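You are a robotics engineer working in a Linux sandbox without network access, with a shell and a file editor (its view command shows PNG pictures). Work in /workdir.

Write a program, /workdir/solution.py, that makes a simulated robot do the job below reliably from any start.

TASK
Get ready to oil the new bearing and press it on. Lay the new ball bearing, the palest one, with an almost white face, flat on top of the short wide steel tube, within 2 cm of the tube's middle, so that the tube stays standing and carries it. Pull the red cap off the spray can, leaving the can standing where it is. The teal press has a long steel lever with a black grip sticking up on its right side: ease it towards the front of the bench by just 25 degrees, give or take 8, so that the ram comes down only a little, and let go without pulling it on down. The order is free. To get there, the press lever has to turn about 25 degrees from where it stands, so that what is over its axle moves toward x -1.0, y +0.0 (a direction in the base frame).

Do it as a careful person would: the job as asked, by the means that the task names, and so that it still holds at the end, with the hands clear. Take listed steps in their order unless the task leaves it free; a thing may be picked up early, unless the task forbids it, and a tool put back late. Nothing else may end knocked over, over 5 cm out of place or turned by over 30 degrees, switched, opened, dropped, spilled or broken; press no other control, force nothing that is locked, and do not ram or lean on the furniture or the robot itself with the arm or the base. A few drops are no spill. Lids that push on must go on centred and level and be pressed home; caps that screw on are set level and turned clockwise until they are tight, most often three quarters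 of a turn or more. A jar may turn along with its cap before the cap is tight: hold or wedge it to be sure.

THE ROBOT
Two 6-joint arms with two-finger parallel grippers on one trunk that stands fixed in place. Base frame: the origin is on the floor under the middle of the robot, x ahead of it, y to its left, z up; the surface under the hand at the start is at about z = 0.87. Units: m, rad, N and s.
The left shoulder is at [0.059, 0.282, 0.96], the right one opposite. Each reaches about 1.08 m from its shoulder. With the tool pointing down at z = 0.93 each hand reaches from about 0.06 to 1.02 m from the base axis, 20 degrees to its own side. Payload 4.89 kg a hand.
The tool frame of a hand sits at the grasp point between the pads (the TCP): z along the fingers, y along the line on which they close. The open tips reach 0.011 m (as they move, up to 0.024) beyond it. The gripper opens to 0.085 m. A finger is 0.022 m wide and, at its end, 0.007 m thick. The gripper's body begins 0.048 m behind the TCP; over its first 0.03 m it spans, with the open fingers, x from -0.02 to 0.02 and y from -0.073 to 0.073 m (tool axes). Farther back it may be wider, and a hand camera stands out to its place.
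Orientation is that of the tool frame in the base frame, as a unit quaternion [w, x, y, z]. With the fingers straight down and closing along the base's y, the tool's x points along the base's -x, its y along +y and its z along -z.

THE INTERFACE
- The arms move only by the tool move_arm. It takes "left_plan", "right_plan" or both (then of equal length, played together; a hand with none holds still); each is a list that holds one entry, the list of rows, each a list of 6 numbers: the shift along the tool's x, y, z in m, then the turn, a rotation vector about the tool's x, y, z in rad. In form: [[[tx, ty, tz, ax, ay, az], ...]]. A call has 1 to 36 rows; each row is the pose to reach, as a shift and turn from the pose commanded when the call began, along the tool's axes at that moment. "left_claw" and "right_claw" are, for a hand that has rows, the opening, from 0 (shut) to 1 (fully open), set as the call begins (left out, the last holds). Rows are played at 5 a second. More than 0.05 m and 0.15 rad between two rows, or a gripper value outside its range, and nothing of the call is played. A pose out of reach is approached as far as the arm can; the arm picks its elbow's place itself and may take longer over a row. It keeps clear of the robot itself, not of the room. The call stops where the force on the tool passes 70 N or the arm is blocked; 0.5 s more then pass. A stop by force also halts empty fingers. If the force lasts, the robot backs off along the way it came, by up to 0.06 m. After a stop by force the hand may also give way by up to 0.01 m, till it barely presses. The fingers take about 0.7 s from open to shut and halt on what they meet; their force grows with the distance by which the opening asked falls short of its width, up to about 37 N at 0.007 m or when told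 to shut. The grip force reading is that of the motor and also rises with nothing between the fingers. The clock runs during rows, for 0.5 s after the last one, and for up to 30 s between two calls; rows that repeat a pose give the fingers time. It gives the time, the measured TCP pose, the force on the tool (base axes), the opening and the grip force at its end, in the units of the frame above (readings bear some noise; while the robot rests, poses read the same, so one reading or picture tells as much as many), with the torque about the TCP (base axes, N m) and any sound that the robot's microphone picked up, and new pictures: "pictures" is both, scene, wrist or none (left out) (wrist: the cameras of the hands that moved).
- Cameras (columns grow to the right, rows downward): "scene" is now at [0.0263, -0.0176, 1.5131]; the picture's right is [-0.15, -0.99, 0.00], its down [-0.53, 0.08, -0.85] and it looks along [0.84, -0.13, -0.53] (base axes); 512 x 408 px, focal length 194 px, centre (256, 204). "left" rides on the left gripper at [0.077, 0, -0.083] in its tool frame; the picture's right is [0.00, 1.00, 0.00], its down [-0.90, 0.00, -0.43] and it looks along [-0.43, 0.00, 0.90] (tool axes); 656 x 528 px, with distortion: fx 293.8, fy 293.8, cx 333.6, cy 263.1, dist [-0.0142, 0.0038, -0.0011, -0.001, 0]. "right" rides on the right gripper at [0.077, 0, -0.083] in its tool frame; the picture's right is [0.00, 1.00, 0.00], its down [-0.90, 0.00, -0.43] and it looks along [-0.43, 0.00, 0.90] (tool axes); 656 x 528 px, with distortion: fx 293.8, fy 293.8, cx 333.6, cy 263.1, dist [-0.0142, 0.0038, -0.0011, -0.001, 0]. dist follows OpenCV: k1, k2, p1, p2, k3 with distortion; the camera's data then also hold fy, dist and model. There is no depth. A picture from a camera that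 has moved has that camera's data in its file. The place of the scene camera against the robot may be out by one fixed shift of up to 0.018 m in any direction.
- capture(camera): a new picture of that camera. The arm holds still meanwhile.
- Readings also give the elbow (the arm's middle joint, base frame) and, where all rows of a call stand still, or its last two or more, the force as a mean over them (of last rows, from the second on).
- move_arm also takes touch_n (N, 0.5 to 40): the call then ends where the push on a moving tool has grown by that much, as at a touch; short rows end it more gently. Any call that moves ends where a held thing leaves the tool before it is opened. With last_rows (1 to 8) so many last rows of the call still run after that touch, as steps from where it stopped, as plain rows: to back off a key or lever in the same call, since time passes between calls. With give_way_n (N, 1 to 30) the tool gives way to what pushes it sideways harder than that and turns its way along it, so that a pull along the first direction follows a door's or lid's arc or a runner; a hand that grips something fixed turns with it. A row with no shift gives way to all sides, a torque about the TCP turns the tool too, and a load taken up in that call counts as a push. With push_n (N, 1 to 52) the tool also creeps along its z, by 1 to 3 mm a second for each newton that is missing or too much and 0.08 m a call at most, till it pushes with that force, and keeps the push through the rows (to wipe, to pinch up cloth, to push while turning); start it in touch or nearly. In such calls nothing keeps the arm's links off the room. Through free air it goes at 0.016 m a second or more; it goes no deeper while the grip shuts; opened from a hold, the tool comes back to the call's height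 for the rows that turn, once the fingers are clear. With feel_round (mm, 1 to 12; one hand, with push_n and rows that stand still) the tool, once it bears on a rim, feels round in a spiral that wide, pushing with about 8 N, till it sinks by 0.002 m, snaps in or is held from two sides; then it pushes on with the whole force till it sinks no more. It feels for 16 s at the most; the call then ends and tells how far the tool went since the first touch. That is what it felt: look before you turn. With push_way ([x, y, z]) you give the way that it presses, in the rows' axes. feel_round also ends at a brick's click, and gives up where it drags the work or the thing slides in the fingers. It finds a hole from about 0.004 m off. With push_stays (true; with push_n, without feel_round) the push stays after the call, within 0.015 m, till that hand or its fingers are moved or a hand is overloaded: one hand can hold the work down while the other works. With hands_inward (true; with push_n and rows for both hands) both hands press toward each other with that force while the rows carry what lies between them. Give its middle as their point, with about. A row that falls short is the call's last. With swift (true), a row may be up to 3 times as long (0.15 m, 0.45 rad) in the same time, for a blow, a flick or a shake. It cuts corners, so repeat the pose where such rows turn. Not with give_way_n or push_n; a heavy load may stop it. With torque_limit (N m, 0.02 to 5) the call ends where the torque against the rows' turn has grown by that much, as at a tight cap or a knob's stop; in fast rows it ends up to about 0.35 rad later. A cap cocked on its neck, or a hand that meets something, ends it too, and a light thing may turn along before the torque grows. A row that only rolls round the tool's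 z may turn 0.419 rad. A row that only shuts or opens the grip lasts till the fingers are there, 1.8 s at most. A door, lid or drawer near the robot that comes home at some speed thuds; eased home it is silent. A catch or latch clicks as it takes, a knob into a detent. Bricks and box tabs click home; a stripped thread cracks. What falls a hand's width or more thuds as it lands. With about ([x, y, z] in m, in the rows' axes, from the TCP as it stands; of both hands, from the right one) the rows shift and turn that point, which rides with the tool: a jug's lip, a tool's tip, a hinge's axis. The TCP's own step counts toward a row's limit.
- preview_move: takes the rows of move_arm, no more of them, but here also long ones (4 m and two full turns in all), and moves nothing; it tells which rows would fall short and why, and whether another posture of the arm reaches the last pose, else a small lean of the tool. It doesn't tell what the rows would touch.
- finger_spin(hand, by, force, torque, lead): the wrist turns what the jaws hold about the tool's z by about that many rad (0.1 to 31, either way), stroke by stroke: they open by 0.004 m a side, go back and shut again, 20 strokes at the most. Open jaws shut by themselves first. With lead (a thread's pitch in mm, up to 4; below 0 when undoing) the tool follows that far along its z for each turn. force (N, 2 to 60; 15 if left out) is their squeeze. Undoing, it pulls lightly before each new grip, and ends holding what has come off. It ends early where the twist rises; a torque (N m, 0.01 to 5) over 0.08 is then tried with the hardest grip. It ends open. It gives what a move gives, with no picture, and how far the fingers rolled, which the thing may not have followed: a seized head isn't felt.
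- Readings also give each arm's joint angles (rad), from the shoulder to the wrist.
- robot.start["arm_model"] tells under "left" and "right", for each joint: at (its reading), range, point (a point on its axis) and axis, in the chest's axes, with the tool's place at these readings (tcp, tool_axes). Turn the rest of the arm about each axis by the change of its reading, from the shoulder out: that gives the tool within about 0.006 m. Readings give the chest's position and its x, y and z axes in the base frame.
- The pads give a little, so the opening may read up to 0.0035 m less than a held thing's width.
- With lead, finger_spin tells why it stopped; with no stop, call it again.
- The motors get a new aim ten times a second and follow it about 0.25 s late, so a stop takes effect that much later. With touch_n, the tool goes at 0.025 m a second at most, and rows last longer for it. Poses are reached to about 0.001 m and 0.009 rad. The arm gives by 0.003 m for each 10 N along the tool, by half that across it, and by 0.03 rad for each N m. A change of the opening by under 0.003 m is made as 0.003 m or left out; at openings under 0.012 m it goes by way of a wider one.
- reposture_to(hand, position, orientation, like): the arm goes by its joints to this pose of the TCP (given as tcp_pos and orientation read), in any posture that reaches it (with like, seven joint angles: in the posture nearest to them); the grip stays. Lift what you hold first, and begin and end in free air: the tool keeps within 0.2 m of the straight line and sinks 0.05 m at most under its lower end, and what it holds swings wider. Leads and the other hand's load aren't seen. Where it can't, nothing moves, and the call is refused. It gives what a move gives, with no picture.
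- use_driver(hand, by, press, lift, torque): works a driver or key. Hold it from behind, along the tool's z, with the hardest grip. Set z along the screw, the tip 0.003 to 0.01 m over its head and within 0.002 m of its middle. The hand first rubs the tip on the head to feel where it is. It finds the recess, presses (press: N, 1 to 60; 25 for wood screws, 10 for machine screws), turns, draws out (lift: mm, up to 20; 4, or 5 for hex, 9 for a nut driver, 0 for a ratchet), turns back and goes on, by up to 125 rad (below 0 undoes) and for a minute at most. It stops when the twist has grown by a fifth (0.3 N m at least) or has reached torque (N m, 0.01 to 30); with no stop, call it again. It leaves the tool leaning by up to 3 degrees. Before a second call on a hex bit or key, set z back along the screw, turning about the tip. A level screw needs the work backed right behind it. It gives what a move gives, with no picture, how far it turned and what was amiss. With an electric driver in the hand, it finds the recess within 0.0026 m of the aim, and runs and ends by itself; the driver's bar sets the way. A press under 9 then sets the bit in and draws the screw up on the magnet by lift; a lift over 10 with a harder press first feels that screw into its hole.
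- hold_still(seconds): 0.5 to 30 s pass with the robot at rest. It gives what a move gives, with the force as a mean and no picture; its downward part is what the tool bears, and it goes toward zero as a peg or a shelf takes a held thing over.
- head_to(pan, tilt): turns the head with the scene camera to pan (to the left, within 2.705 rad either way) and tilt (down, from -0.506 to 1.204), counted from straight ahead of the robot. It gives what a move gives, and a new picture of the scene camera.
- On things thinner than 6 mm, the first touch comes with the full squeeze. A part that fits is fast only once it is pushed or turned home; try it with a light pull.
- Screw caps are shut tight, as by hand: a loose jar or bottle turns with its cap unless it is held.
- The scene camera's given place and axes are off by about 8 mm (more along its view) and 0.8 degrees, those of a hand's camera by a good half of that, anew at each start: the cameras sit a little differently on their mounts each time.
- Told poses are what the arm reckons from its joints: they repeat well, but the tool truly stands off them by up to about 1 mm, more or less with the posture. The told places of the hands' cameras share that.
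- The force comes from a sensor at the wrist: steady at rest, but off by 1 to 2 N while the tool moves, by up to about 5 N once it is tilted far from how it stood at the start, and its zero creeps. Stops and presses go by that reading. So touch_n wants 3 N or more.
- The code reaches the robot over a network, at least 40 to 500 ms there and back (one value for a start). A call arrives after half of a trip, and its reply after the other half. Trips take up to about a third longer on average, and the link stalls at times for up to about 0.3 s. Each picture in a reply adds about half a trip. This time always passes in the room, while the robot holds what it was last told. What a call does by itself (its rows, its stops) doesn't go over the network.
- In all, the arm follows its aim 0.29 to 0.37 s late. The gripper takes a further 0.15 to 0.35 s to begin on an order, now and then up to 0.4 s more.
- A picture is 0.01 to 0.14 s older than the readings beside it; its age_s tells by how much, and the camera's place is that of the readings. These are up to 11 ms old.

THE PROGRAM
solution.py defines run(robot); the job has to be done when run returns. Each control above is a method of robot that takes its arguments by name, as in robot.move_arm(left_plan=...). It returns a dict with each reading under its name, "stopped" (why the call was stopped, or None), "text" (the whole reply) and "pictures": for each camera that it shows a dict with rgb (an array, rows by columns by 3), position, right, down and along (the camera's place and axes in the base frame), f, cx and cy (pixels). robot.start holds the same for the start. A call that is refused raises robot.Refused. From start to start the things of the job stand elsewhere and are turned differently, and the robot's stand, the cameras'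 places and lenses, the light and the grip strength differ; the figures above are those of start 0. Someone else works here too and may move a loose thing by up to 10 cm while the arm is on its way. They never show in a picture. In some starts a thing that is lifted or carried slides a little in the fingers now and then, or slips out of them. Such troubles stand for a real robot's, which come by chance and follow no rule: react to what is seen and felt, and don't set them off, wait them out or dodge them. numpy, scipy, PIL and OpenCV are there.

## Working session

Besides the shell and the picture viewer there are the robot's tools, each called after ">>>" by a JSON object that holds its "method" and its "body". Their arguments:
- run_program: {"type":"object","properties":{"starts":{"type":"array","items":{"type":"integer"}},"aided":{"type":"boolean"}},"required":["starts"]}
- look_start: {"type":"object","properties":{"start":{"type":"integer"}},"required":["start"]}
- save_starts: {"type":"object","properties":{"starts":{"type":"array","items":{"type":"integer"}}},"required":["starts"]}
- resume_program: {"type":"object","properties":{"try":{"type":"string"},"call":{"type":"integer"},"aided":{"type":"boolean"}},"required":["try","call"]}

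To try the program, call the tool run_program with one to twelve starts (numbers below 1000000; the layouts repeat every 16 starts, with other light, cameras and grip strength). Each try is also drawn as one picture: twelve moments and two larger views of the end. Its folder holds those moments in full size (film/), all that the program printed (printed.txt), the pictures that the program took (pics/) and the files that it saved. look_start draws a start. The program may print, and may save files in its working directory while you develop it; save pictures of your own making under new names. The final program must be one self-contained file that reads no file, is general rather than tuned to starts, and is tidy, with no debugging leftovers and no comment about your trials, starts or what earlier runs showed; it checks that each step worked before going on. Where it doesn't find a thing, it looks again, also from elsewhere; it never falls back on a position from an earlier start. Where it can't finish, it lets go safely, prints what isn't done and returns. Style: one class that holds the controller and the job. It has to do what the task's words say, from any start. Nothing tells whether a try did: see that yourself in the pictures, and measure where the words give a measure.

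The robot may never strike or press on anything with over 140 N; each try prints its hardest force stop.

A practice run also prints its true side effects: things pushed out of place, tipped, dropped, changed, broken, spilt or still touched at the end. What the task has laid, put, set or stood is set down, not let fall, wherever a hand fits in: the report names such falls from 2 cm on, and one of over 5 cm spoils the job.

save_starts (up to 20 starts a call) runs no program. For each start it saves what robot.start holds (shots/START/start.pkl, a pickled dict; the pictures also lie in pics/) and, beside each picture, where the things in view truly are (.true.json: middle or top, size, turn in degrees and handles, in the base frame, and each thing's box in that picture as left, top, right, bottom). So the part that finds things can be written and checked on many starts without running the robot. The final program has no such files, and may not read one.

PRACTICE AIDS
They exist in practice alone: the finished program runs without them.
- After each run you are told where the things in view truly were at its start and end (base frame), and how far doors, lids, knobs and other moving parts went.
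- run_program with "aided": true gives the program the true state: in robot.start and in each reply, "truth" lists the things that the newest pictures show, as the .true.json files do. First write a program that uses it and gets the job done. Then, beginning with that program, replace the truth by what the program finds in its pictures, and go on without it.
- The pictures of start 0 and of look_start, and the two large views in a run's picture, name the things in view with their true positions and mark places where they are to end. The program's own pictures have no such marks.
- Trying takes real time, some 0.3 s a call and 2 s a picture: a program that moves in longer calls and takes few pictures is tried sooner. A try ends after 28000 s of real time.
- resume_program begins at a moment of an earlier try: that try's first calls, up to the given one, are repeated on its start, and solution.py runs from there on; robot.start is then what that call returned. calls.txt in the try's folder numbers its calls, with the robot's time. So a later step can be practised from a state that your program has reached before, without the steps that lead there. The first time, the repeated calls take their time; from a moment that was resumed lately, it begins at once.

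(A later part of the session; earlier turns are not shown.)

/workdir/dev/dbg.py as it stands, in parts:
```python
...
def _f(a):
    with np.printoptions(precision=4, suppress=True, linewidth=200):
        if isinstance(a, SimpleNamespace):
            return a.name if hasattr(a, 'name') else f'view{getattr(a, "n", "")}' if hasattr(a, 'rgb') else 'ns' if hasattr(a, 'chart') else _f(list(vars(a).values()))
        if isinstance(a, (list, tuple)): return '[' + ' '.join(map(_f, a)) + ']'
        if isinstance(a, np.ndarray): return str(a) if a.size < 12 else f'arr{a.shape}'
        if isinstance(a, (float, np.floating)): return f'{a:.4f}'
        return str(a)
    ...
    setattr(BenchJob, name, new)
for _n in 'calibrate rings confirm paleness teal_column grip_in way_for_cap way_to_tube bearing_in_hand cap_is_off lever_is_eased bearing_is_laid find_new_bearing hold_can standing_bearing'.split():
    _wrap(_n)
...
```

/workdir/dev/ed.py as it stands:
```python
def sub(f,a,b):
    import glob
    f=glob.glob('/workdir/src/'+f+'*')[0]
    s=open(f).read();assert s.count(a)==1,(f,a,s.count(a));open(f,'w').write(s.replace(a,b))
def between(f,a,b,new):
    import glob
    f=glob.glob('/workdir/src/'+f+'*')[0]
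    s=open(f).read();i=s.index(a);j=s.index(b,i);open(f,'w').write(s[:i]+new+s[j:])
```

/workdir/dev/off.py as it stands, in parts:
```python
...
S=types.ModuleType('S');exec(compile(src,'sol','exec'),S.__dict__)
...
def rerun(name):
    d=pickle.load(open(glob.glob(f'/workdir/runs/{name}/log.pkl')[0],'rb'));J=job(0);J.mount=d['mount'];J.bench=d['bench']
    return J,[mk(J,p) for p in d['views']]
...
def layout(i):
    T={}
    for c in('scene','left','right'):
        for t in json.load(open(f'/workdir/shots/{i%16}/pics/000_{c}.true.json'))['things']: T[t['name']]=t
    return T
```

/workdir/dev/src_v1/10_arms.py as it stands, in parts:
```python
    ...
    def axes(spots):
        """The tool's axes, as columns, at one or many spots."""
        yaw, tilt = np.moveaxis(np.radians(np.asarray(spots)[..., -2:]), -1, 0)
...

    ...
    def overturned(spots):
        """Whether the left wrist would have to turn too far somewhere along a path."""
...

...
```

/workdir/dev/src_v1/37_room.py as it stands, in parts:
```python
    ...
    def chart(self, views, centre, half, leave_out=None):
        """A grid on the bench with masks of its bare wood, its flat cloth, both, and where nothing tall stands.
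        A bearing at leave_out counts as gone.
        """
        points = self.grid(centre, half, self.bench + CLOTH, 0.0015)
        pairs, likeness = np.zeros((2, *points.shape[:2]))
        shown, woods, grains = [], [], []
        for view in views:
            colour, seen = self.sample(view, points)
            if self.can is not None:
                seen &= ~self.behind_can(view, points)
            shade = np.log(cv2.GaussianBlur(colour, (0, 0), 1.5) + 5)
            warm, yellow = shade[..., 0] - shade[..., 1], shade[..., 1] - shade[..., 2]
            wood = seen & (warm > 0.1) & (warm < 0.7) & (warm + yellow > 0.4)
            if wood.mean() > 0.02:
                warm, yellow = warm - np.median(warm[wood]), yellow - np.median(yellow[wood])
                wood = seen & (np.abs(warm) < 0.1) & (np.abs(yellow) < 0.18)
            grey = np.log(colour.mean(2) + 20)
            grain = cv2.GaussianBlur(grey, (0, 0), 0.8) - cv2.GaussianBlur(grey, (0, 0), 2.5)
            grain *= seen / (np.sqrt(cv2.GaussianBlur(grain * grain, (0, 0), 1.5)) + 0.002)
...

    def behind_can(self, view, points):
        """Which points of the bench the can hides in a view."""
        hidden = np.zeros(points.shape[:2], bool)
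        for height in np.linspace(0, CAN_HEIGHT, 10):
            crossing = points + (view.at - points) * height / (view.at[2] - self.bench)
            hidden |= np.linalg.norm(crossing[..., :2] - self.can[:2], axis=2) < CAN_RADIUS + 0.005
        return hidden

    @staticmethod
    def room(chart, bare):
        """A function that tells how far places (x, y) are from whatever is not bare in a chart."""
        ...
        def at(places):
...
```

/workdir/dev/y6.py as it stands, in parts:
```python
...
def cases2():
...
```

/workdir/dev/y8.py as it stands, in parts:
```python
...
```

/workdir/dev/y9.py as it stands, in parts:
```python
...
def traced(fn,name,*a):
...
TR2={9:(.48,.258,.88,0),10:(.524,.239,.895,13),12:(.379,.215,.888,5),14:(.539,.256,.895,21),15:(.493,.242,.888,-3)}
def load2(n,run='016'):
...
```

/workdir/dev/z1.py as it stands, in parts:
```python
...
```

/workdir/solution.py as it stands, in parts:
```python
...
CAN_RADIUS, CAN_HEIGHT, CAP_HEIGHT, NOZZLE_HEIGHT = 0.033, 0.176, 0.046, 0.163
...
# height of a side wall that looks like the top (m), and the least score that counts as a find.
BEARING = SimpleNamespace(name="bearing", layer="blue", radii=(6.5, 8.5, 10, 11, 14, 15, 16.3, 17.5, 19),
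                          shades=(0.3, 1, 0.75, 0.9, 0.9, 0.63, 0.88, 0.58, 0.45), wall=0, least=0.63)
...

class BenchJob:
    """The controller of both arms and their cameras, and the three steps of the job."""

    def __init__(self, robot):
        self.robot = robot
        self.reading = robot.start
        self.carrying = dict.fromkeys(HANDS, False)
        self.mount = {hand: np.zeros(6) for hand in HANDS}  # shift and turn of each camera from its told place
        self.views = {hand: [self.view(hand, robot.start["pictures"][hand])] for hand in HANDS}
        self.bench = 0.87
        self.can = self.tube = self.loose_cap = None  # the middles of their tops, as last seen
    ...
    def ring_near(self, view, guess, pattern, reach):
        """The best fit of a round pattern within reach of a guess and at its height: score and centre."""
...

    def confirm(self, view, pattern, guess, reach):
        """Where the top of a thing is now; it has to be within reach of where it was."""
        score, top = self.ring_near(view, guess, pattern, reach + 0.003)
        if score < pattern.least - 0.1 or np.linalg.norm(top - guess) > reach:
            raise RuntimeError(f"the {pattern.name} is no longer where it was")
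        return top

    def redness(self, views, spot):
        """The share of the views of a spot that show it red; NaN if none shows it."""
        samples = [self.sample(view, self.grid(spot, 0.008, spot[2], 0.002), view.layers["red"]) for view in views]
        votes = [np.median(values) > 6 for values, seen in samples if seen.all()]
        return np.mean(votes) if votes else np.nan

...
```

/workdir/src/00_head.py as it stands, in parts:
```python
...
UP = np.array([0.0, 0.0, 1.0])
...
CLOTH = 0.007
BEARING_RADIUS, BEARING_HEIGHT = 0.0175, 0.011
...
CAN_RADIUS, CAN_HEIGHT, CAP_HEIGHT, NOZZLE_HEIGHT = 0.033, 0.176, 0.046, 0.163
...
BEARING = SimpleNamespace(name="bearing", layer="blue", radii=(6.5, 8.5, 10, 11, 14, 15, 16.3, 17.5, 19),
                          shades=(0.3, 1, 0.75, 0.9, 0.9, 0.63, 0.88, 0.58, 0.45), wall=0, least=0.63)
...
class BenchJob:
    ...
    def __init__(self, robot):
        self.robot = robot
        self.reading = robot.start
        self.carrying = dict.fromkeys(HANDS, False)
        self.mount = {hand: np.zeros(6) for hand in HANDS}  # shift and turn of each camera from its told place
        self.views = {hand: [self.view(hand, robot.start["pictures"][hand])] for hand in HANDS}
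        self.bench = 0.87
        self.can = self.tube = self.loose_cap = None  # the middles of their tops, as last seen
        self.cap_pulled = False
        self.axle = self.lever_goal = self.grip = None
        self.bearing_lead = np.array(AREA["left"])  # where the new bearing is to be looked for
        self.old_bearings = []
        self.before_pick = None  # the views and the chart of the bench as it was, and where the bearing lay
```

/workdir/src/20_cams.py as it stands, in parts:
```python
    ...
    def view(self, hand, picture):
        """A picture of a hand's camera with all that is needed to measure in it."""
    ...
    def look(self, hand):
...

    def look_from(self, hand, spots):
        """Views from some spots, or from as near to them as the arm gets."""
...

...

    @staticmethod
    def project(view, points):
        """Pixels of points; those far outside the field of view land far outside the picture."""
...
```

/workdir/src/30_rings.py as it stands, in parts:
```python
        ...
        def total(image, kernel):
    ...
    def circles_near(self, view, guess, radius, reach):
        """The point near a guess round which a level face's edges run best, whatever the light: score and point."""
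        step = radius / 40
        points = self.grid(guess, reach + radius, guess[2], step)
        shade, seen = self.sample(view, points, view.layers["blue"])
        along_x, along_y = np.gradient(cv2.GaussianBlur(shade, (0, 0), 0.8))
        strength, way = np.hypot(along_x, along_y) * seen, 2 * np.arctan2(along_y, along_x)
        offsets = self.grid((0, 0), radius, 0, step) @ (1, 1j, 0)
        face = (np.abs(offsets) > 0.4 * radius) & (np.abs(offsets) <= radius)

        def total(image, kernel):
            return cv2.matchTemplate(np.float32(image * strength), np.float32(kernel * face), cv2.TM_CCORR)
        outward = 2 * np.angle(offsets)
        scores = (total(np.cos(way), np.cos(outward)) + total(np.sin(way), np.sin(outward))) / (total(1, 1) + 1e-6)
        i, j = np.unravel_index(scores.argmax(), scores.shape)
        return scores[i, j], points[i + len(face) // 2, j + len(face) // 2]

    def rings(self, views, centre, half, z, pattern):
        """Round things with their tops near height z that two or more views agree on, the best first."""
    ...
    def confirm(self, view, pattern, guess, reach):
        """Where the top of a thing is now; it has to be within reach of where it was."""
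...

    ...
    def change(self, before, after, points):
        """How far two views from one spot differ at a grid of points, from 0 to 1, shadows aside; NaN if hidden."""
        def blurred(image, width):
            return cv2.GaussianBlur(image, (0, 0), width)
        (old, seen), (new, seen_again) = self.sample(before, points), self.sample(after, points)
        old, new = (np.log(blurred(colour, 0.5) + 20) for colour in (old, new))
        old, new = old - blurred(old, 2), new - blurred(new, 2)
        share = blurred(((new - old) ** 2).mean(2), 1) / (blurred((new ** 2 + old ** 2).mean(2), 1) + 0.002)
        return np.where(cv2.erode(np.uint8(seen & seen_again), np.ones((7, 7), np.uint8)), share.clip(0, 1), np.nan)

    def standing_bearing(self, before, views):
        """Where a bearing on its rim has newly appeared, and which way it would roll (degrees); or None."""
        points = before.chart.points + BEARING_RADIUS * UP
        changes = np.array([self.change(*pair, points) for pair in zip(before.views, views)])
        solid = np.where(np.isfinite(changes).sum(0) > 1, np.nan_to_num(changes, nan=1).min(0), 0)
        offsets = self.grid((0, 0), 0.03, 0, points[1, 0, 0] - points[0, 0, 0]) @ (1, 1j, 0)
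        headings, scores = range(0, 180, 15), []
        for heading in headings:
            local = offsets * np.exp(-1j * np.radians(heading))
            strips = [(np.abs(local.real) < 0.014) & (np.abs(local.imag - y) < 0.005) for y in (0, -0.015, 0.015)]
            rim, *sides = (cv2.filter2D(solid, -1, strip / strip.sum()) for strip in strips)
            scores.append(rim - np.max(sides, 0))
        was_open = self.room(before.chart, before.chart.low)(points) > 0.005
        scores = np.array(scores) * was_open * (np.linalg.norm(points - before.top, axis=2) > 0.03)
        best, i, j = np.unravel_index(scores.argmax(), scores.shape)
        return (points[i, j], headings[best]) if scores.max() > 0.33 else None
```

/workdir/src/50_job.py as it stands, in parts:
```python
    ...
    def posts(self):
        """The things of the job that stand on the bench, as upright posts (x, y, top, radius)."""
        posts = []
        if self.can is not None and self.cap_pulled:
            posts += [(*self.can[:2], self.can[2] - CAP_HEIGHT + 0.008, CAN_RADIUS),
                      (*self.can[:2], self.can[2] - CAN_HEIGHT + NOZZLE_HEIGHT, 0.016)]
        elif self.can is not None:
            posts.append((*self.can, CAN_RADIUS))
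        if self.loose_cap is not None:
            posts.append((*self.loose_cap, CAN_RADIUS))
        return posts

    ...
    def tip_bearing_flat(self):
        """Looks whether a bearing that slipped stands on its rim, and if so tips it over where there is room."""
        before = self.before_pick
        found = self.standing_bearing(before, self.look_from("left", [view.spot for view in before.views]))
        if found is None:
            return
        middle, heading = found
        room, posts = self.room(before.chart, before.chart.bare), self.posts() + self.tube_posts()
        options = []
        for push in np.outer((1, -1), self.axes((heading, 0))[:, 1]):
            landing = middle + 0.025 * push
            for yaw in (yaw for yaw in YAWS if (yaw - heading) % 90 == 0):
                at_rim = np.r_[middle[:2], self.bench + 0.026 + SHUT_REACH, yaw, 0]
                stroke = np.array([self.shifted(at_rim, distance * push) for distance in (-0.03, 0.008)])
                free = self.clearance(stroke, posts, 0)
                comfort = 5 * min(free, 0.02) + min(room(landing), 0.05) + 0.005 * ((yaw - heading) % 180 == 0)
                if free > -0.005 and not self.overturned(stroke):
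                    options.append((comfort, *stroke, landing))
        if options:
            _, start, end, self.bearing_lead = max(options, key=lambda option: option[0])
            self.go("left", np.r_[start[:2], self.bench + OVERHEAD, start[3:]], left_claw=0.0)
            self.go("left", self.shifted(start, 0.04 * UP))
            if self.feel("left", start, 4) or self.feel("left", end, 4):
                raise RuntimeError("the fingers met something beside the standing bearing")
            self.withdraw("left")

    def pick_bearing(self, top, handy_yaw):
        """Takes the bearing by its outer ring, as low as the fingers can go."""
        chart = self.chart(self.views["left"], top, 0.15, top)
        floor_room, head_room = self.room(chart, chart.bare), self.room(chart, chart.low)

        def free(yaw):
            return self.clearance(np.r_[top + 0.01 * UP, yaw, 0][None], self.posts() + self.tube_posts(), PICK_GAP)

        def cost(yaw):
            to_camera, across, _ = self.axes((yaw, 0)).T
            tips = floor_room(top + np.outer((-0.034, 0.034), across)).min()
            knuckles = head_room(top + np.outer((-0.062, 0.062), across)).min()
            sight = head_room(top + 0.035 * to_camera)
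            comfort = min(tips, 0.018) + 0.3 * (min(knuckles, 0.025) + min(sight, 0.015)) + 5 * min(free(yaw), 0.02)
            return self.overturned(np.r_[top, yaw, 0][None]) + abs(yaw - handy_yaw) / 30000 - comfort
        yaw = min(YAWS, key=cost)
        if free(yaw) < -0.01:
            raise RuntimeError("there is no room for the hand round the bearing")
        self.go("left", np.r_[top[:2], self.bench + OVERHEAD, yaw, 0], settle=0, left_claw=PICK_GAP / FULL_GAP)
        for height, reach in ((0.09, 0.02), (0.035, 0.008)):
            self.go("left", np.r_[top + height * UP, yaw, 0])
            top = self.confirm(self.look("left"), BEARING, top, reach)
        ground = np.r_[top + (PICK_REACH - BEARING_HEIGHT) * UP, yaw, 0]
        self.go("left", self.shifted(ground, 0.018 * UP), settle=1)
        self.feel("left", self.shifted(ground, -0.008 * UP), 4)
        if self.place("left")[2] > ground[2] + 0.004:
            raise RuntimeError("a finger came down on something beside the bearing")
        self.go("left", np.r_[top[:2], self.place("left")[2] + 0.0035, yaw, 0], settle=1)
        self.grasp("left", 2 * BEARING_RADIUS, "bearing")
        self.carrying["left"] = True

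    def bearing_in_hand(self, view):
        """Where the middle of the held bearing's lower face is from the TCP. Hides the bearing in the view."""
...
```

```bash
cd /workdir/dev; python - <<'E'
from ed import *
sub('30','''        scores = (total(np.cos(way), np.cos(outward)) + total(np.sin(way), np.sin(outward))) / (total(1, 1) + 1e-6)
''','''        scores = total(np.cos(way), np.cos(outward)) + total(np.sin(way), np.sin(outward))
        scores /= np.maximum(total(1, 1), 0.1 * face.sum())
''')
sub('30','''        changes = np.array([self.change(*pair, points) for pair in zip(before.views, views)])
        solid = np.where(np.isfinite(changes).sum(0) > 1, np.nan_to_num(changes, nan=1).min(0), 0)
''','''        changes = np.array([self.change(*pair, points) for pair in zip(before.views, views)])
        solid = np.where(np.isfinite(changes).sum(0) > 1, np.nan_to_num(changes, nan=1).min(0), 0)
''')
sub('30','''        return np.where(cv2.erode(np.uint8(seen & seen_again), np.ones((7, 7), np.uint8)), share.clip(0, 1), np.nan)
''','''        seen = cv2.erode(np.uint8(seen & seen_again & ~self.behind_can(after, points)), np.ones((7, 7), np.uint8))
        return np.where(seen, share.clip(0, 1), np.nan)
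''')
between('37','    def behind_can','    @staticmethod\n    def room','''    def behind_can(self, view, points):
        """Which points of a level grid the can hides in a view."""
        hidden = np.zeros(points.shape[:2], bool)
        if self.can is not None:
            for share in np.linspace(0, (self.can[2] - points[0, 0, 2]) / (view.at[2] - points[0, 0, 2]), 10):
                crossing = points + share * (view.at - points)
                hidden |= np.linalg.norm(crossing[..., :2] - self.can[:2], axis=2) < CAN_RADIUS + 0.005
        return hidden

''')
sub('37','''            if self.can is not None:
                seen &= ~self.behind_can(view, points)
''','''            seen &= ~self.behind_can(view, points)
''')
E
python z1.py 2>&1 | grep -v Warn | tail -2
cat > z2.py <<'E'
from y9 import *
for n in TR2:
    J,b,new,V=load2(n);r,k=traced(J.standing_bearing,'standing_bearing',b,new);T=TR2[n]
    s=k['scores'].max(0);far=np.linalg.norm(k['points'][...,:2]-T[:2],axis=2)>.03;print(n,T,r,'near %.2f far %.2f'%(s[~far].max(),s[far].max()))
S_=[]
for f in sorted(glob.glob('/workdir/runs/01[01]_*/log.txt')):
    ms=re.findall(r'bearing_in_hand \[view(\d+)',open(f).read())
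    if ms:
        J,V=rerun(f.split('/')[-2])
        for k in ms:
            v=V[int(k)];S_.append(J.circles_near(v,v.tool[0]+S.HOLD_DEPTH*v.tool[1][:,2],S.BEARING_RADIUS,.012)[0])
print(np.sort(S_).round(2))
E
python z2.py 2>&1 | grep -v Warn;python y8.py 2>&1 | grep -v Warn
```

```text
0.02 54 [[0.41, 0.76, 0.87, 0.94], [0.9, 0.91, 0.94, 0.97], [0.04, 0.13, 0.38, 2.39]] neg [[0.2, 0.3, 0.38, 0.39], [0.14, 0.45, 0.58, 0.6]]
0.008 53 [[0.59, 0.69, 0.79, 0.93], [0.87, 0.89, 0.93, 0.97], [0.04, 0.09, 0.24, 0.89]] neg [[0.13, 0.2, 0.27, 0.28], [0.1, 0.33, 0.56, 0.58]]
9 (0.48, 0.258, 0.88, 0) (array([0.4795, 0.2575, 0.895 ]), 150) near 0.52 far 0.08
10 (0.524, 0.239, 0.895, 13) (array([0.518 , 0.2375, 0.8949]), 15) near 0.49 far 0.13
12 (0.379, 0.215, 0.888, 5) (array([0.3755, 0.212 , 0.8954]), 60) near 0.46 far 0.11
14 (0.539, 0.256, 0.895, 21) (array([0.538 , 0.2555, 0.8948]), 15) near 0.56 far 0.09
15 (0.493, 0.242, 0.888, -3) (array([0.4885, 0.243 , 0.895 ]), 165) near 0.53 far 0.11
[0.77 0.79 0.8  0.8  0.82 0.87 0.88 0.89 0.9  0.91 0.91 0.93 0.93 0.93 0.94 0.94 0.95 0.95 0.96 0.96 0.97]
0 (0.4, 0.214, 0.888, 25) (array([0.4   , 0.2125, 0.895 ]), 30) near 0.70 far 0.11 2.4s
1 (0.528, 0.254, 0.895, -150) (array([0.5295, 0.2565, 0.8945]), 30) near 0.53 far 0.09 2.3s
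2 (0.548, 0.201, 0.882, 0) (array([0.502 , 0.0085, 0.8953]), 15) near 0.09 far 0.64 2.4s
3 (0.525, 0.272, 0.895, 34) (array([0.522 , 0.269 , 0.8943]), 30) near 0.48 far 0.15 2.3s
4 (0.379, 0.218, 0.875, 0) None near 0.30 far 0.10 2.5s
5 (0.336, 0.273, 0.875, 0) None near 0.01 far 0.18 2.4s
6 (0.472, 0.208, 0.875, 0) (array([0.476 , 0.217 , 0.8946]), 15) near 0.50 far 0.24 2.3s
7 (0.552, 0.223, 0.882, 0) None near 0.26 far 0.10 2.4s
101 (0.418, 0.132, 0.888, 5) (array([0.424 , 0.134 , 0.8945]), 0) near 0.60 far 0.18 2.3s
```

```bash
cd /workdir/dev; python - <<'E'
from ed import *
s=open('../src/30_rings.py').read()
i=s.index('    def standing_bearing')
open('../src/30_rings.py','w').write(s[:i]+'''    def standing_bearing(self, before, views):
        """Where a bearing on its rim has newly appeared, and which way it would roll (degrees); or None."""
        points = before.chart.points + (BEARING_RADIUS - CLOTH / 2) * UP
        changes = np.array([self.change(*pair, points) for pair in zip(before.views, views)])
        solid = np.where(np.isfinite(changes).sum(0) > 1, np.nan_to_num(changes, nan=1).min(0), 0)
        was_open = self.room(before.chart, before.chart.low)(points) > 0.005
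        solid = cv2.GaussianBlur(solid, (0, 0), 3) * was_open * (np.linalg.norm(points - before.top, axis=2) > 0.03)
        if solid.max() < 0.33:
            return None
        guess, step = points[np.unravel_index(solid.argmax(), solid.shape)], points[1, 0, 0] - points[0, 0, 0]
        wheel = np.array([(BEARING_RADIUS * np.cos(turn), face * BEARING_HEIGHT / 2, BEARING_RADIUS * np.sin(turn))
                          for turn in np.linspace(0, 2 * np.pi, 24) for face in (1, -1)])
        headings = range(0, 180, 15)
        fits = np.zeros((len(headings), *solid.shape))
        for fit, heading in zip(fits, headings):
            corners = wheel @ self.axes((heading, 0)).T
            for view, change in zip(views, changes):
                eye = view.at - guess
                on_grid = eye + (corners - eye) * eye[2] / (eye[2] - corners[:, 2:])
                outline = cv2.convexHull(np.int32(on_grid[:, 1::-1] / step + 40.5))
                fit += cv2.filter2D(np.nan_to_num(change - 0.5), -1, cv2.fillConvexPoly(np.zeros((81, 81)), outline, 1))
        best, i, j = np.unravel_index((fits * (np.linalg.norm(points - guess, axis=2) < 0.012)).argmax(), fits.shape)
        return points[i, j], headings[best]
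''')
E
cat > z2.py <<'E'
from y9 import *
def allcases():
    for n in TR2:
        J,b,new,V=load2(n);yield n,J,b,new,TR2[n]
    for n,J,old,new,T in cases2():
        if n==2: continue
        lay=layout(n);top=np.array(lay['new bearing']['centre'])+(0,0,.0055);tube=np.array(lay['wide drift tube']['centre'])
        J.can=np.array(lay['penetrating oil can']['centre'])+(0,0,.095)
        yield n,J,types.SimpleNamespace(views=old,top=top,chart=J.chart(old,(top+tube)/2,.42,top)),new,T
for n,J,b,new,T in allcases():
    t=time.time();r,k=traced(J.standing_bearing,'standing_bearing',b,new)
    s=k['solid'];far=np.linalg.norm(k['points'][...,:2]-T[:2],axis=2)>.03
    print(n,T,r and ((r[0][:2]-T[:2]).round(3),(r[1]-T[3]+90)%180-90),'near %.2f far %.2f'%(s[~far].max(),s[far].max()),r and k['fits'][:,k['i']-4:k['i']+5,k['j']-4:k['j']+5].max((1,2)).round(),'%.1fs'%(time.time()-t))
E
python z2.py 2>&1 | grep -v Warn; awk 'length>120{print FILENAME": "FNR": "length}' ../src/*.py
```

```text
9 (0.48, 0.258, 0.88, 0) (array([0.003, 0.001]), -75) near 0.78 far 0.13 [389. 365. 375. 386. 421. 458. 479. 481. 473. 462. 438. 420.] 2.4s
10 (0.524, 0.239, 0.895, 13) (array([-0.003, -0.003]), 2) near 0.57 far 0.13 [296. 313. 276. 224. 192. 144.  93. 100. 124. 157. 193. 245.] 2.0s
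12 (0.379, 0.215, 0.888, 5) (array([0.001, 0.   ]), -5) near 0.84 far 0.20 [595. 559. 502. 436. 392. 394. 443. 491. 535. 565. 578. 590.] 2.0s
14 (0.539, 0.256, 0.895, 21) (array([ 0.   , -0.001]), -6) near 0.66 far 0.14 [374. 411. 407. 356. 294. 246. 218. 225. 239. 274. 311. 345.] 2.1s
15 (0.493, 0.242, 0.888, -3) (array([-0.003,  0.001]), 3) near 0.70 far 0.12 [550. 525. 467. 424. 376. 323. 320. 384. 443. 488. 522. 547.] 2.3s
0 (0.4, 0.214, 0.888, 25) (array([ 0.   , -0.002]), -10) near 0.79 far 0.16 [497. 527. 500. 461. 398. 348. 324. 338. 352. 377. 411. 455.] 2.0s
1 (0.528, 0.254, 0.895, -150) (array([0.   , 0.001]), 0) near 0.62 far 0.13 [289. 333. 352. 327. 291. 258. 208. 194. 185. 185. 201. 240.] 2.0s
3 (0.525, 0.272, 0.895, 34) (array([0.001, 0.   ]), -4) near 0.55 far 0.17 [306. 368. 415. 396. 340. 283. 198. 182. 172. 185. 204. 255.] 2.0s
4 (0.379, 0.218, 0.875, 0) (array([-0.003, -0.005]), -45) near 0.64 far 0.18 [433. 410. 382. 360. 360. 356. 378. 428. 437. 452. 445. 432.] 2.0s
5 (0.336, 0.273, 0.875, 0) None near 0.01 far 0.29 None 1.0s
6 (0.472, 0.208, 0.875, 0) (array([0.006, 0.012]), -30) near 0.83 far 0.19 [370. 349. 310. 269. 275. 282. 297. 335. 358. 381. 392. 389.] 2.4s
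7 (0.552, 0.223, 0.882, 0) (array([0.004, 0.002]), -60) near 0.69 far 0.17 [148. 142. 132. 123. 119. 129. 146. 157. 160. 158. 157. 152.] 2.4s
101 (0.418, 0.132, 0.888, 5) (array([0.005, 0.005]), 10) near 0.77 far 0.43 [543. 549. 507. 447. 371. 314. 333. 366. 434. 463. 515. 543.] 2.1s
```

```bash
cd /workdir/dev; python - <<'E'
from ed import *
sub('50','''        found = self.standing_bearing(before, self.look_from("left", [view.spot for view in before.views]))
        if found is None:
            return
        middle, heading = found
        room, posts''','''        views = self.look_from("left", [view.spot for view in before.views])
        found = self.standing_bearing(before, views)
        if found is None:
            return
        middle, heading = found
        self.bearing_lead = middle
        if self.rings(views, middle, 0.04, self.bench + BEARING_HEIGHT + CLOTH / 2, BEARING):
            return
        room, posts''')
sub('50','''        floor_room, head_room = self.room(chart, chart.bare), self.room(chart, chart.low)
''','''        under = np.linalg.norm(chart.points - top, axis=2) < BEARING_RADIUS + 0.008
        level = chart.wood | under if top[2] < self.bench + BEARING_HEIGHT + CLOTH / 2 else chart.bare
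        floor_room, head_room = self.room(chart, level), self.room(chart, chart.low)
''')
sub('50','''            return self.overturned(np.r_[top, yaw, 0][None]) + abs(yaw - handy_yaw) / 30000 - comfort
''','''            awkward = self.overturned(np.r_[top, yaw, 0][None]) + abs(yaw - handy_yaw) / 30000
            return awkward + 0.01 * self.failed_yaws.count(yaw % 180) - comfort
''')
sub('50','''            raise RuntimeError("there is no room for the hand round the bearing")
''','''            raise RuntimeError("there is no room for the hand round the bearing")
        self.failed_yaws.append(yaw % 180)
''')
sub('50','''            top = self.confirm(self.look("left"), BEARING, top, reach)
''','''            score, top = self.circles_near(self.look("left"), top, BEARING_RADIUS, reach)
            if score < 0.7:
                raise RuntimeError("the bearing is no longer where it was")
''')
sub('50','''        self.carrying["left"] = True

    def bearing_in_hand''','''        self.carrying["left"], self.failed_yaws = True, []

    def bearing_in_hand''')
sub('00','''        self.old_bearings = []
''','''        self.old_bearings = []
        self.failed_yaws = []  # of the tries to pick the bearing up from where it lies
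''')
E
grep -n "self.confirm(" ../src/*.py; grep -n "\.name" ../src/*.py
```

```text
../src/50_job.py:119:            self.can = self.confirm(self.look("right"), CAP, self.can, 0.03 if stage < 2 else 0.01)
../src/50_job.py:123:        self.can = self.confirm(self.look("right"), CAP, self.can, 0.01)
../src/30_rings.py:79:            raise RuntimeError(f"the {pattern.name} is no longer where it was")
```

```bash
cd /workdir/dev; python - <<'E'
from ed import *
between('30','    def confirm(','    def redness','')
sub('50','''            self.can = self.confirm(self.look("right"), CAP, self.can, 0.03 if stage < 2 else 0.01)
''','''            self.follow_can(0.03 if stage < 2 else 0.01)
''')
sub('50','''        self.can = self.confirm(self.look("right"), CAP, self.can, 0.01)
        return yaw
''','''        self.follow_can(0.01)
        return yaw

    def follow_can(self, reach):
        """Notes where the right camera now sees the can; it has to be within reach of where it was."""
        score, top = self.ring_near(self.look("right"), self.can, CAP, reach + 0.003)
        if score < CAP.least - 0.1 or np.linalg.norm(top - self.can) > reach:
            raise RuntimeError("the can is no longer where it was")
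        self.can = top
''')
between('00','BEARING = SimpleNamespace','\n\nclass BenchJob','''BEARING = SimpleNamespace(layer="blue", radii=(6.5, 8.5, 10, 11, 14, 15, 16.3, 17.5, 19),
                          shades=(0.3, 1, 0.75, 0.9, 0.9, 0.63, 0.88, 0.58, 0.45), wall=0, least=0.63)
TUBE = SimpleNamespace(layer="blue", radii=(12.7, 14.5, 16.2, 17.8, 21), shades=(0, 1, 1, 0.6, 0.6), wall=0, least=0.7)
CAP = SimpleNamespace(layer="red", radii=(30, 35, 43), shades=(1, 0, 0), wall=CAP_HEIGHT, least=0.7)
''')
s=open('dbg.py').read()
s=s.replace("a.name if hasattr(a, 'name')","{19: 'bearing', 21: 'tube', 43: 'cap'}[a.radii[-1]] if hasattr(a, 'radii')").replace("rings confirm paleness","rings circles_near follow_can paleness")
open('dbg.py','w').write(s)
E
sed -i "s/^_KINDS = .*/_KINDS = ['wood', 'wood', 'cloth', 'edge', 'edge']/" x4.py
awk 'length>120{print FILENAME": "FNR": "length}' ../src/*.py; cd ..; cat src/*.py dev/dbg.py dev/x4.py > solution.py; python -c "import solution"; sed -n 48,60p solution.py
```

```text
# Round things seen from above: their shade at some radii (mm) in one layer of the picture, the
# height of a side wall that looks like the top (m), and the least score that counts as a find.
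BEARING = SimpleNamespace(layer="blue", radii=(6.5, 8.5, 10, 11, 14, 15, 16.3, 17.5, 19),
                          shades=(0.3, 1, 0.75, 0.9, 0.9, 0.63, 0.88, 0.58, 0.45), wall=0, least=0.63)
TUBE = SimpleNamespace(layer="blue", radii=(12.7, 14.5, 16.2, 17.8, 21), shades=(0, 1, 1, 0.6, 0.6), wall=0, least=0.7)
CAP = SimpleNamespace(layer="red", radii=(30, 35, 43), shades=(1, 0, 0), wall=CAP_HEIGHT, least=0.7)


class BenchJob:
    """The controller of both arms and their cameras, and the three steps of the job."""

    def __init__(self, robot):
```

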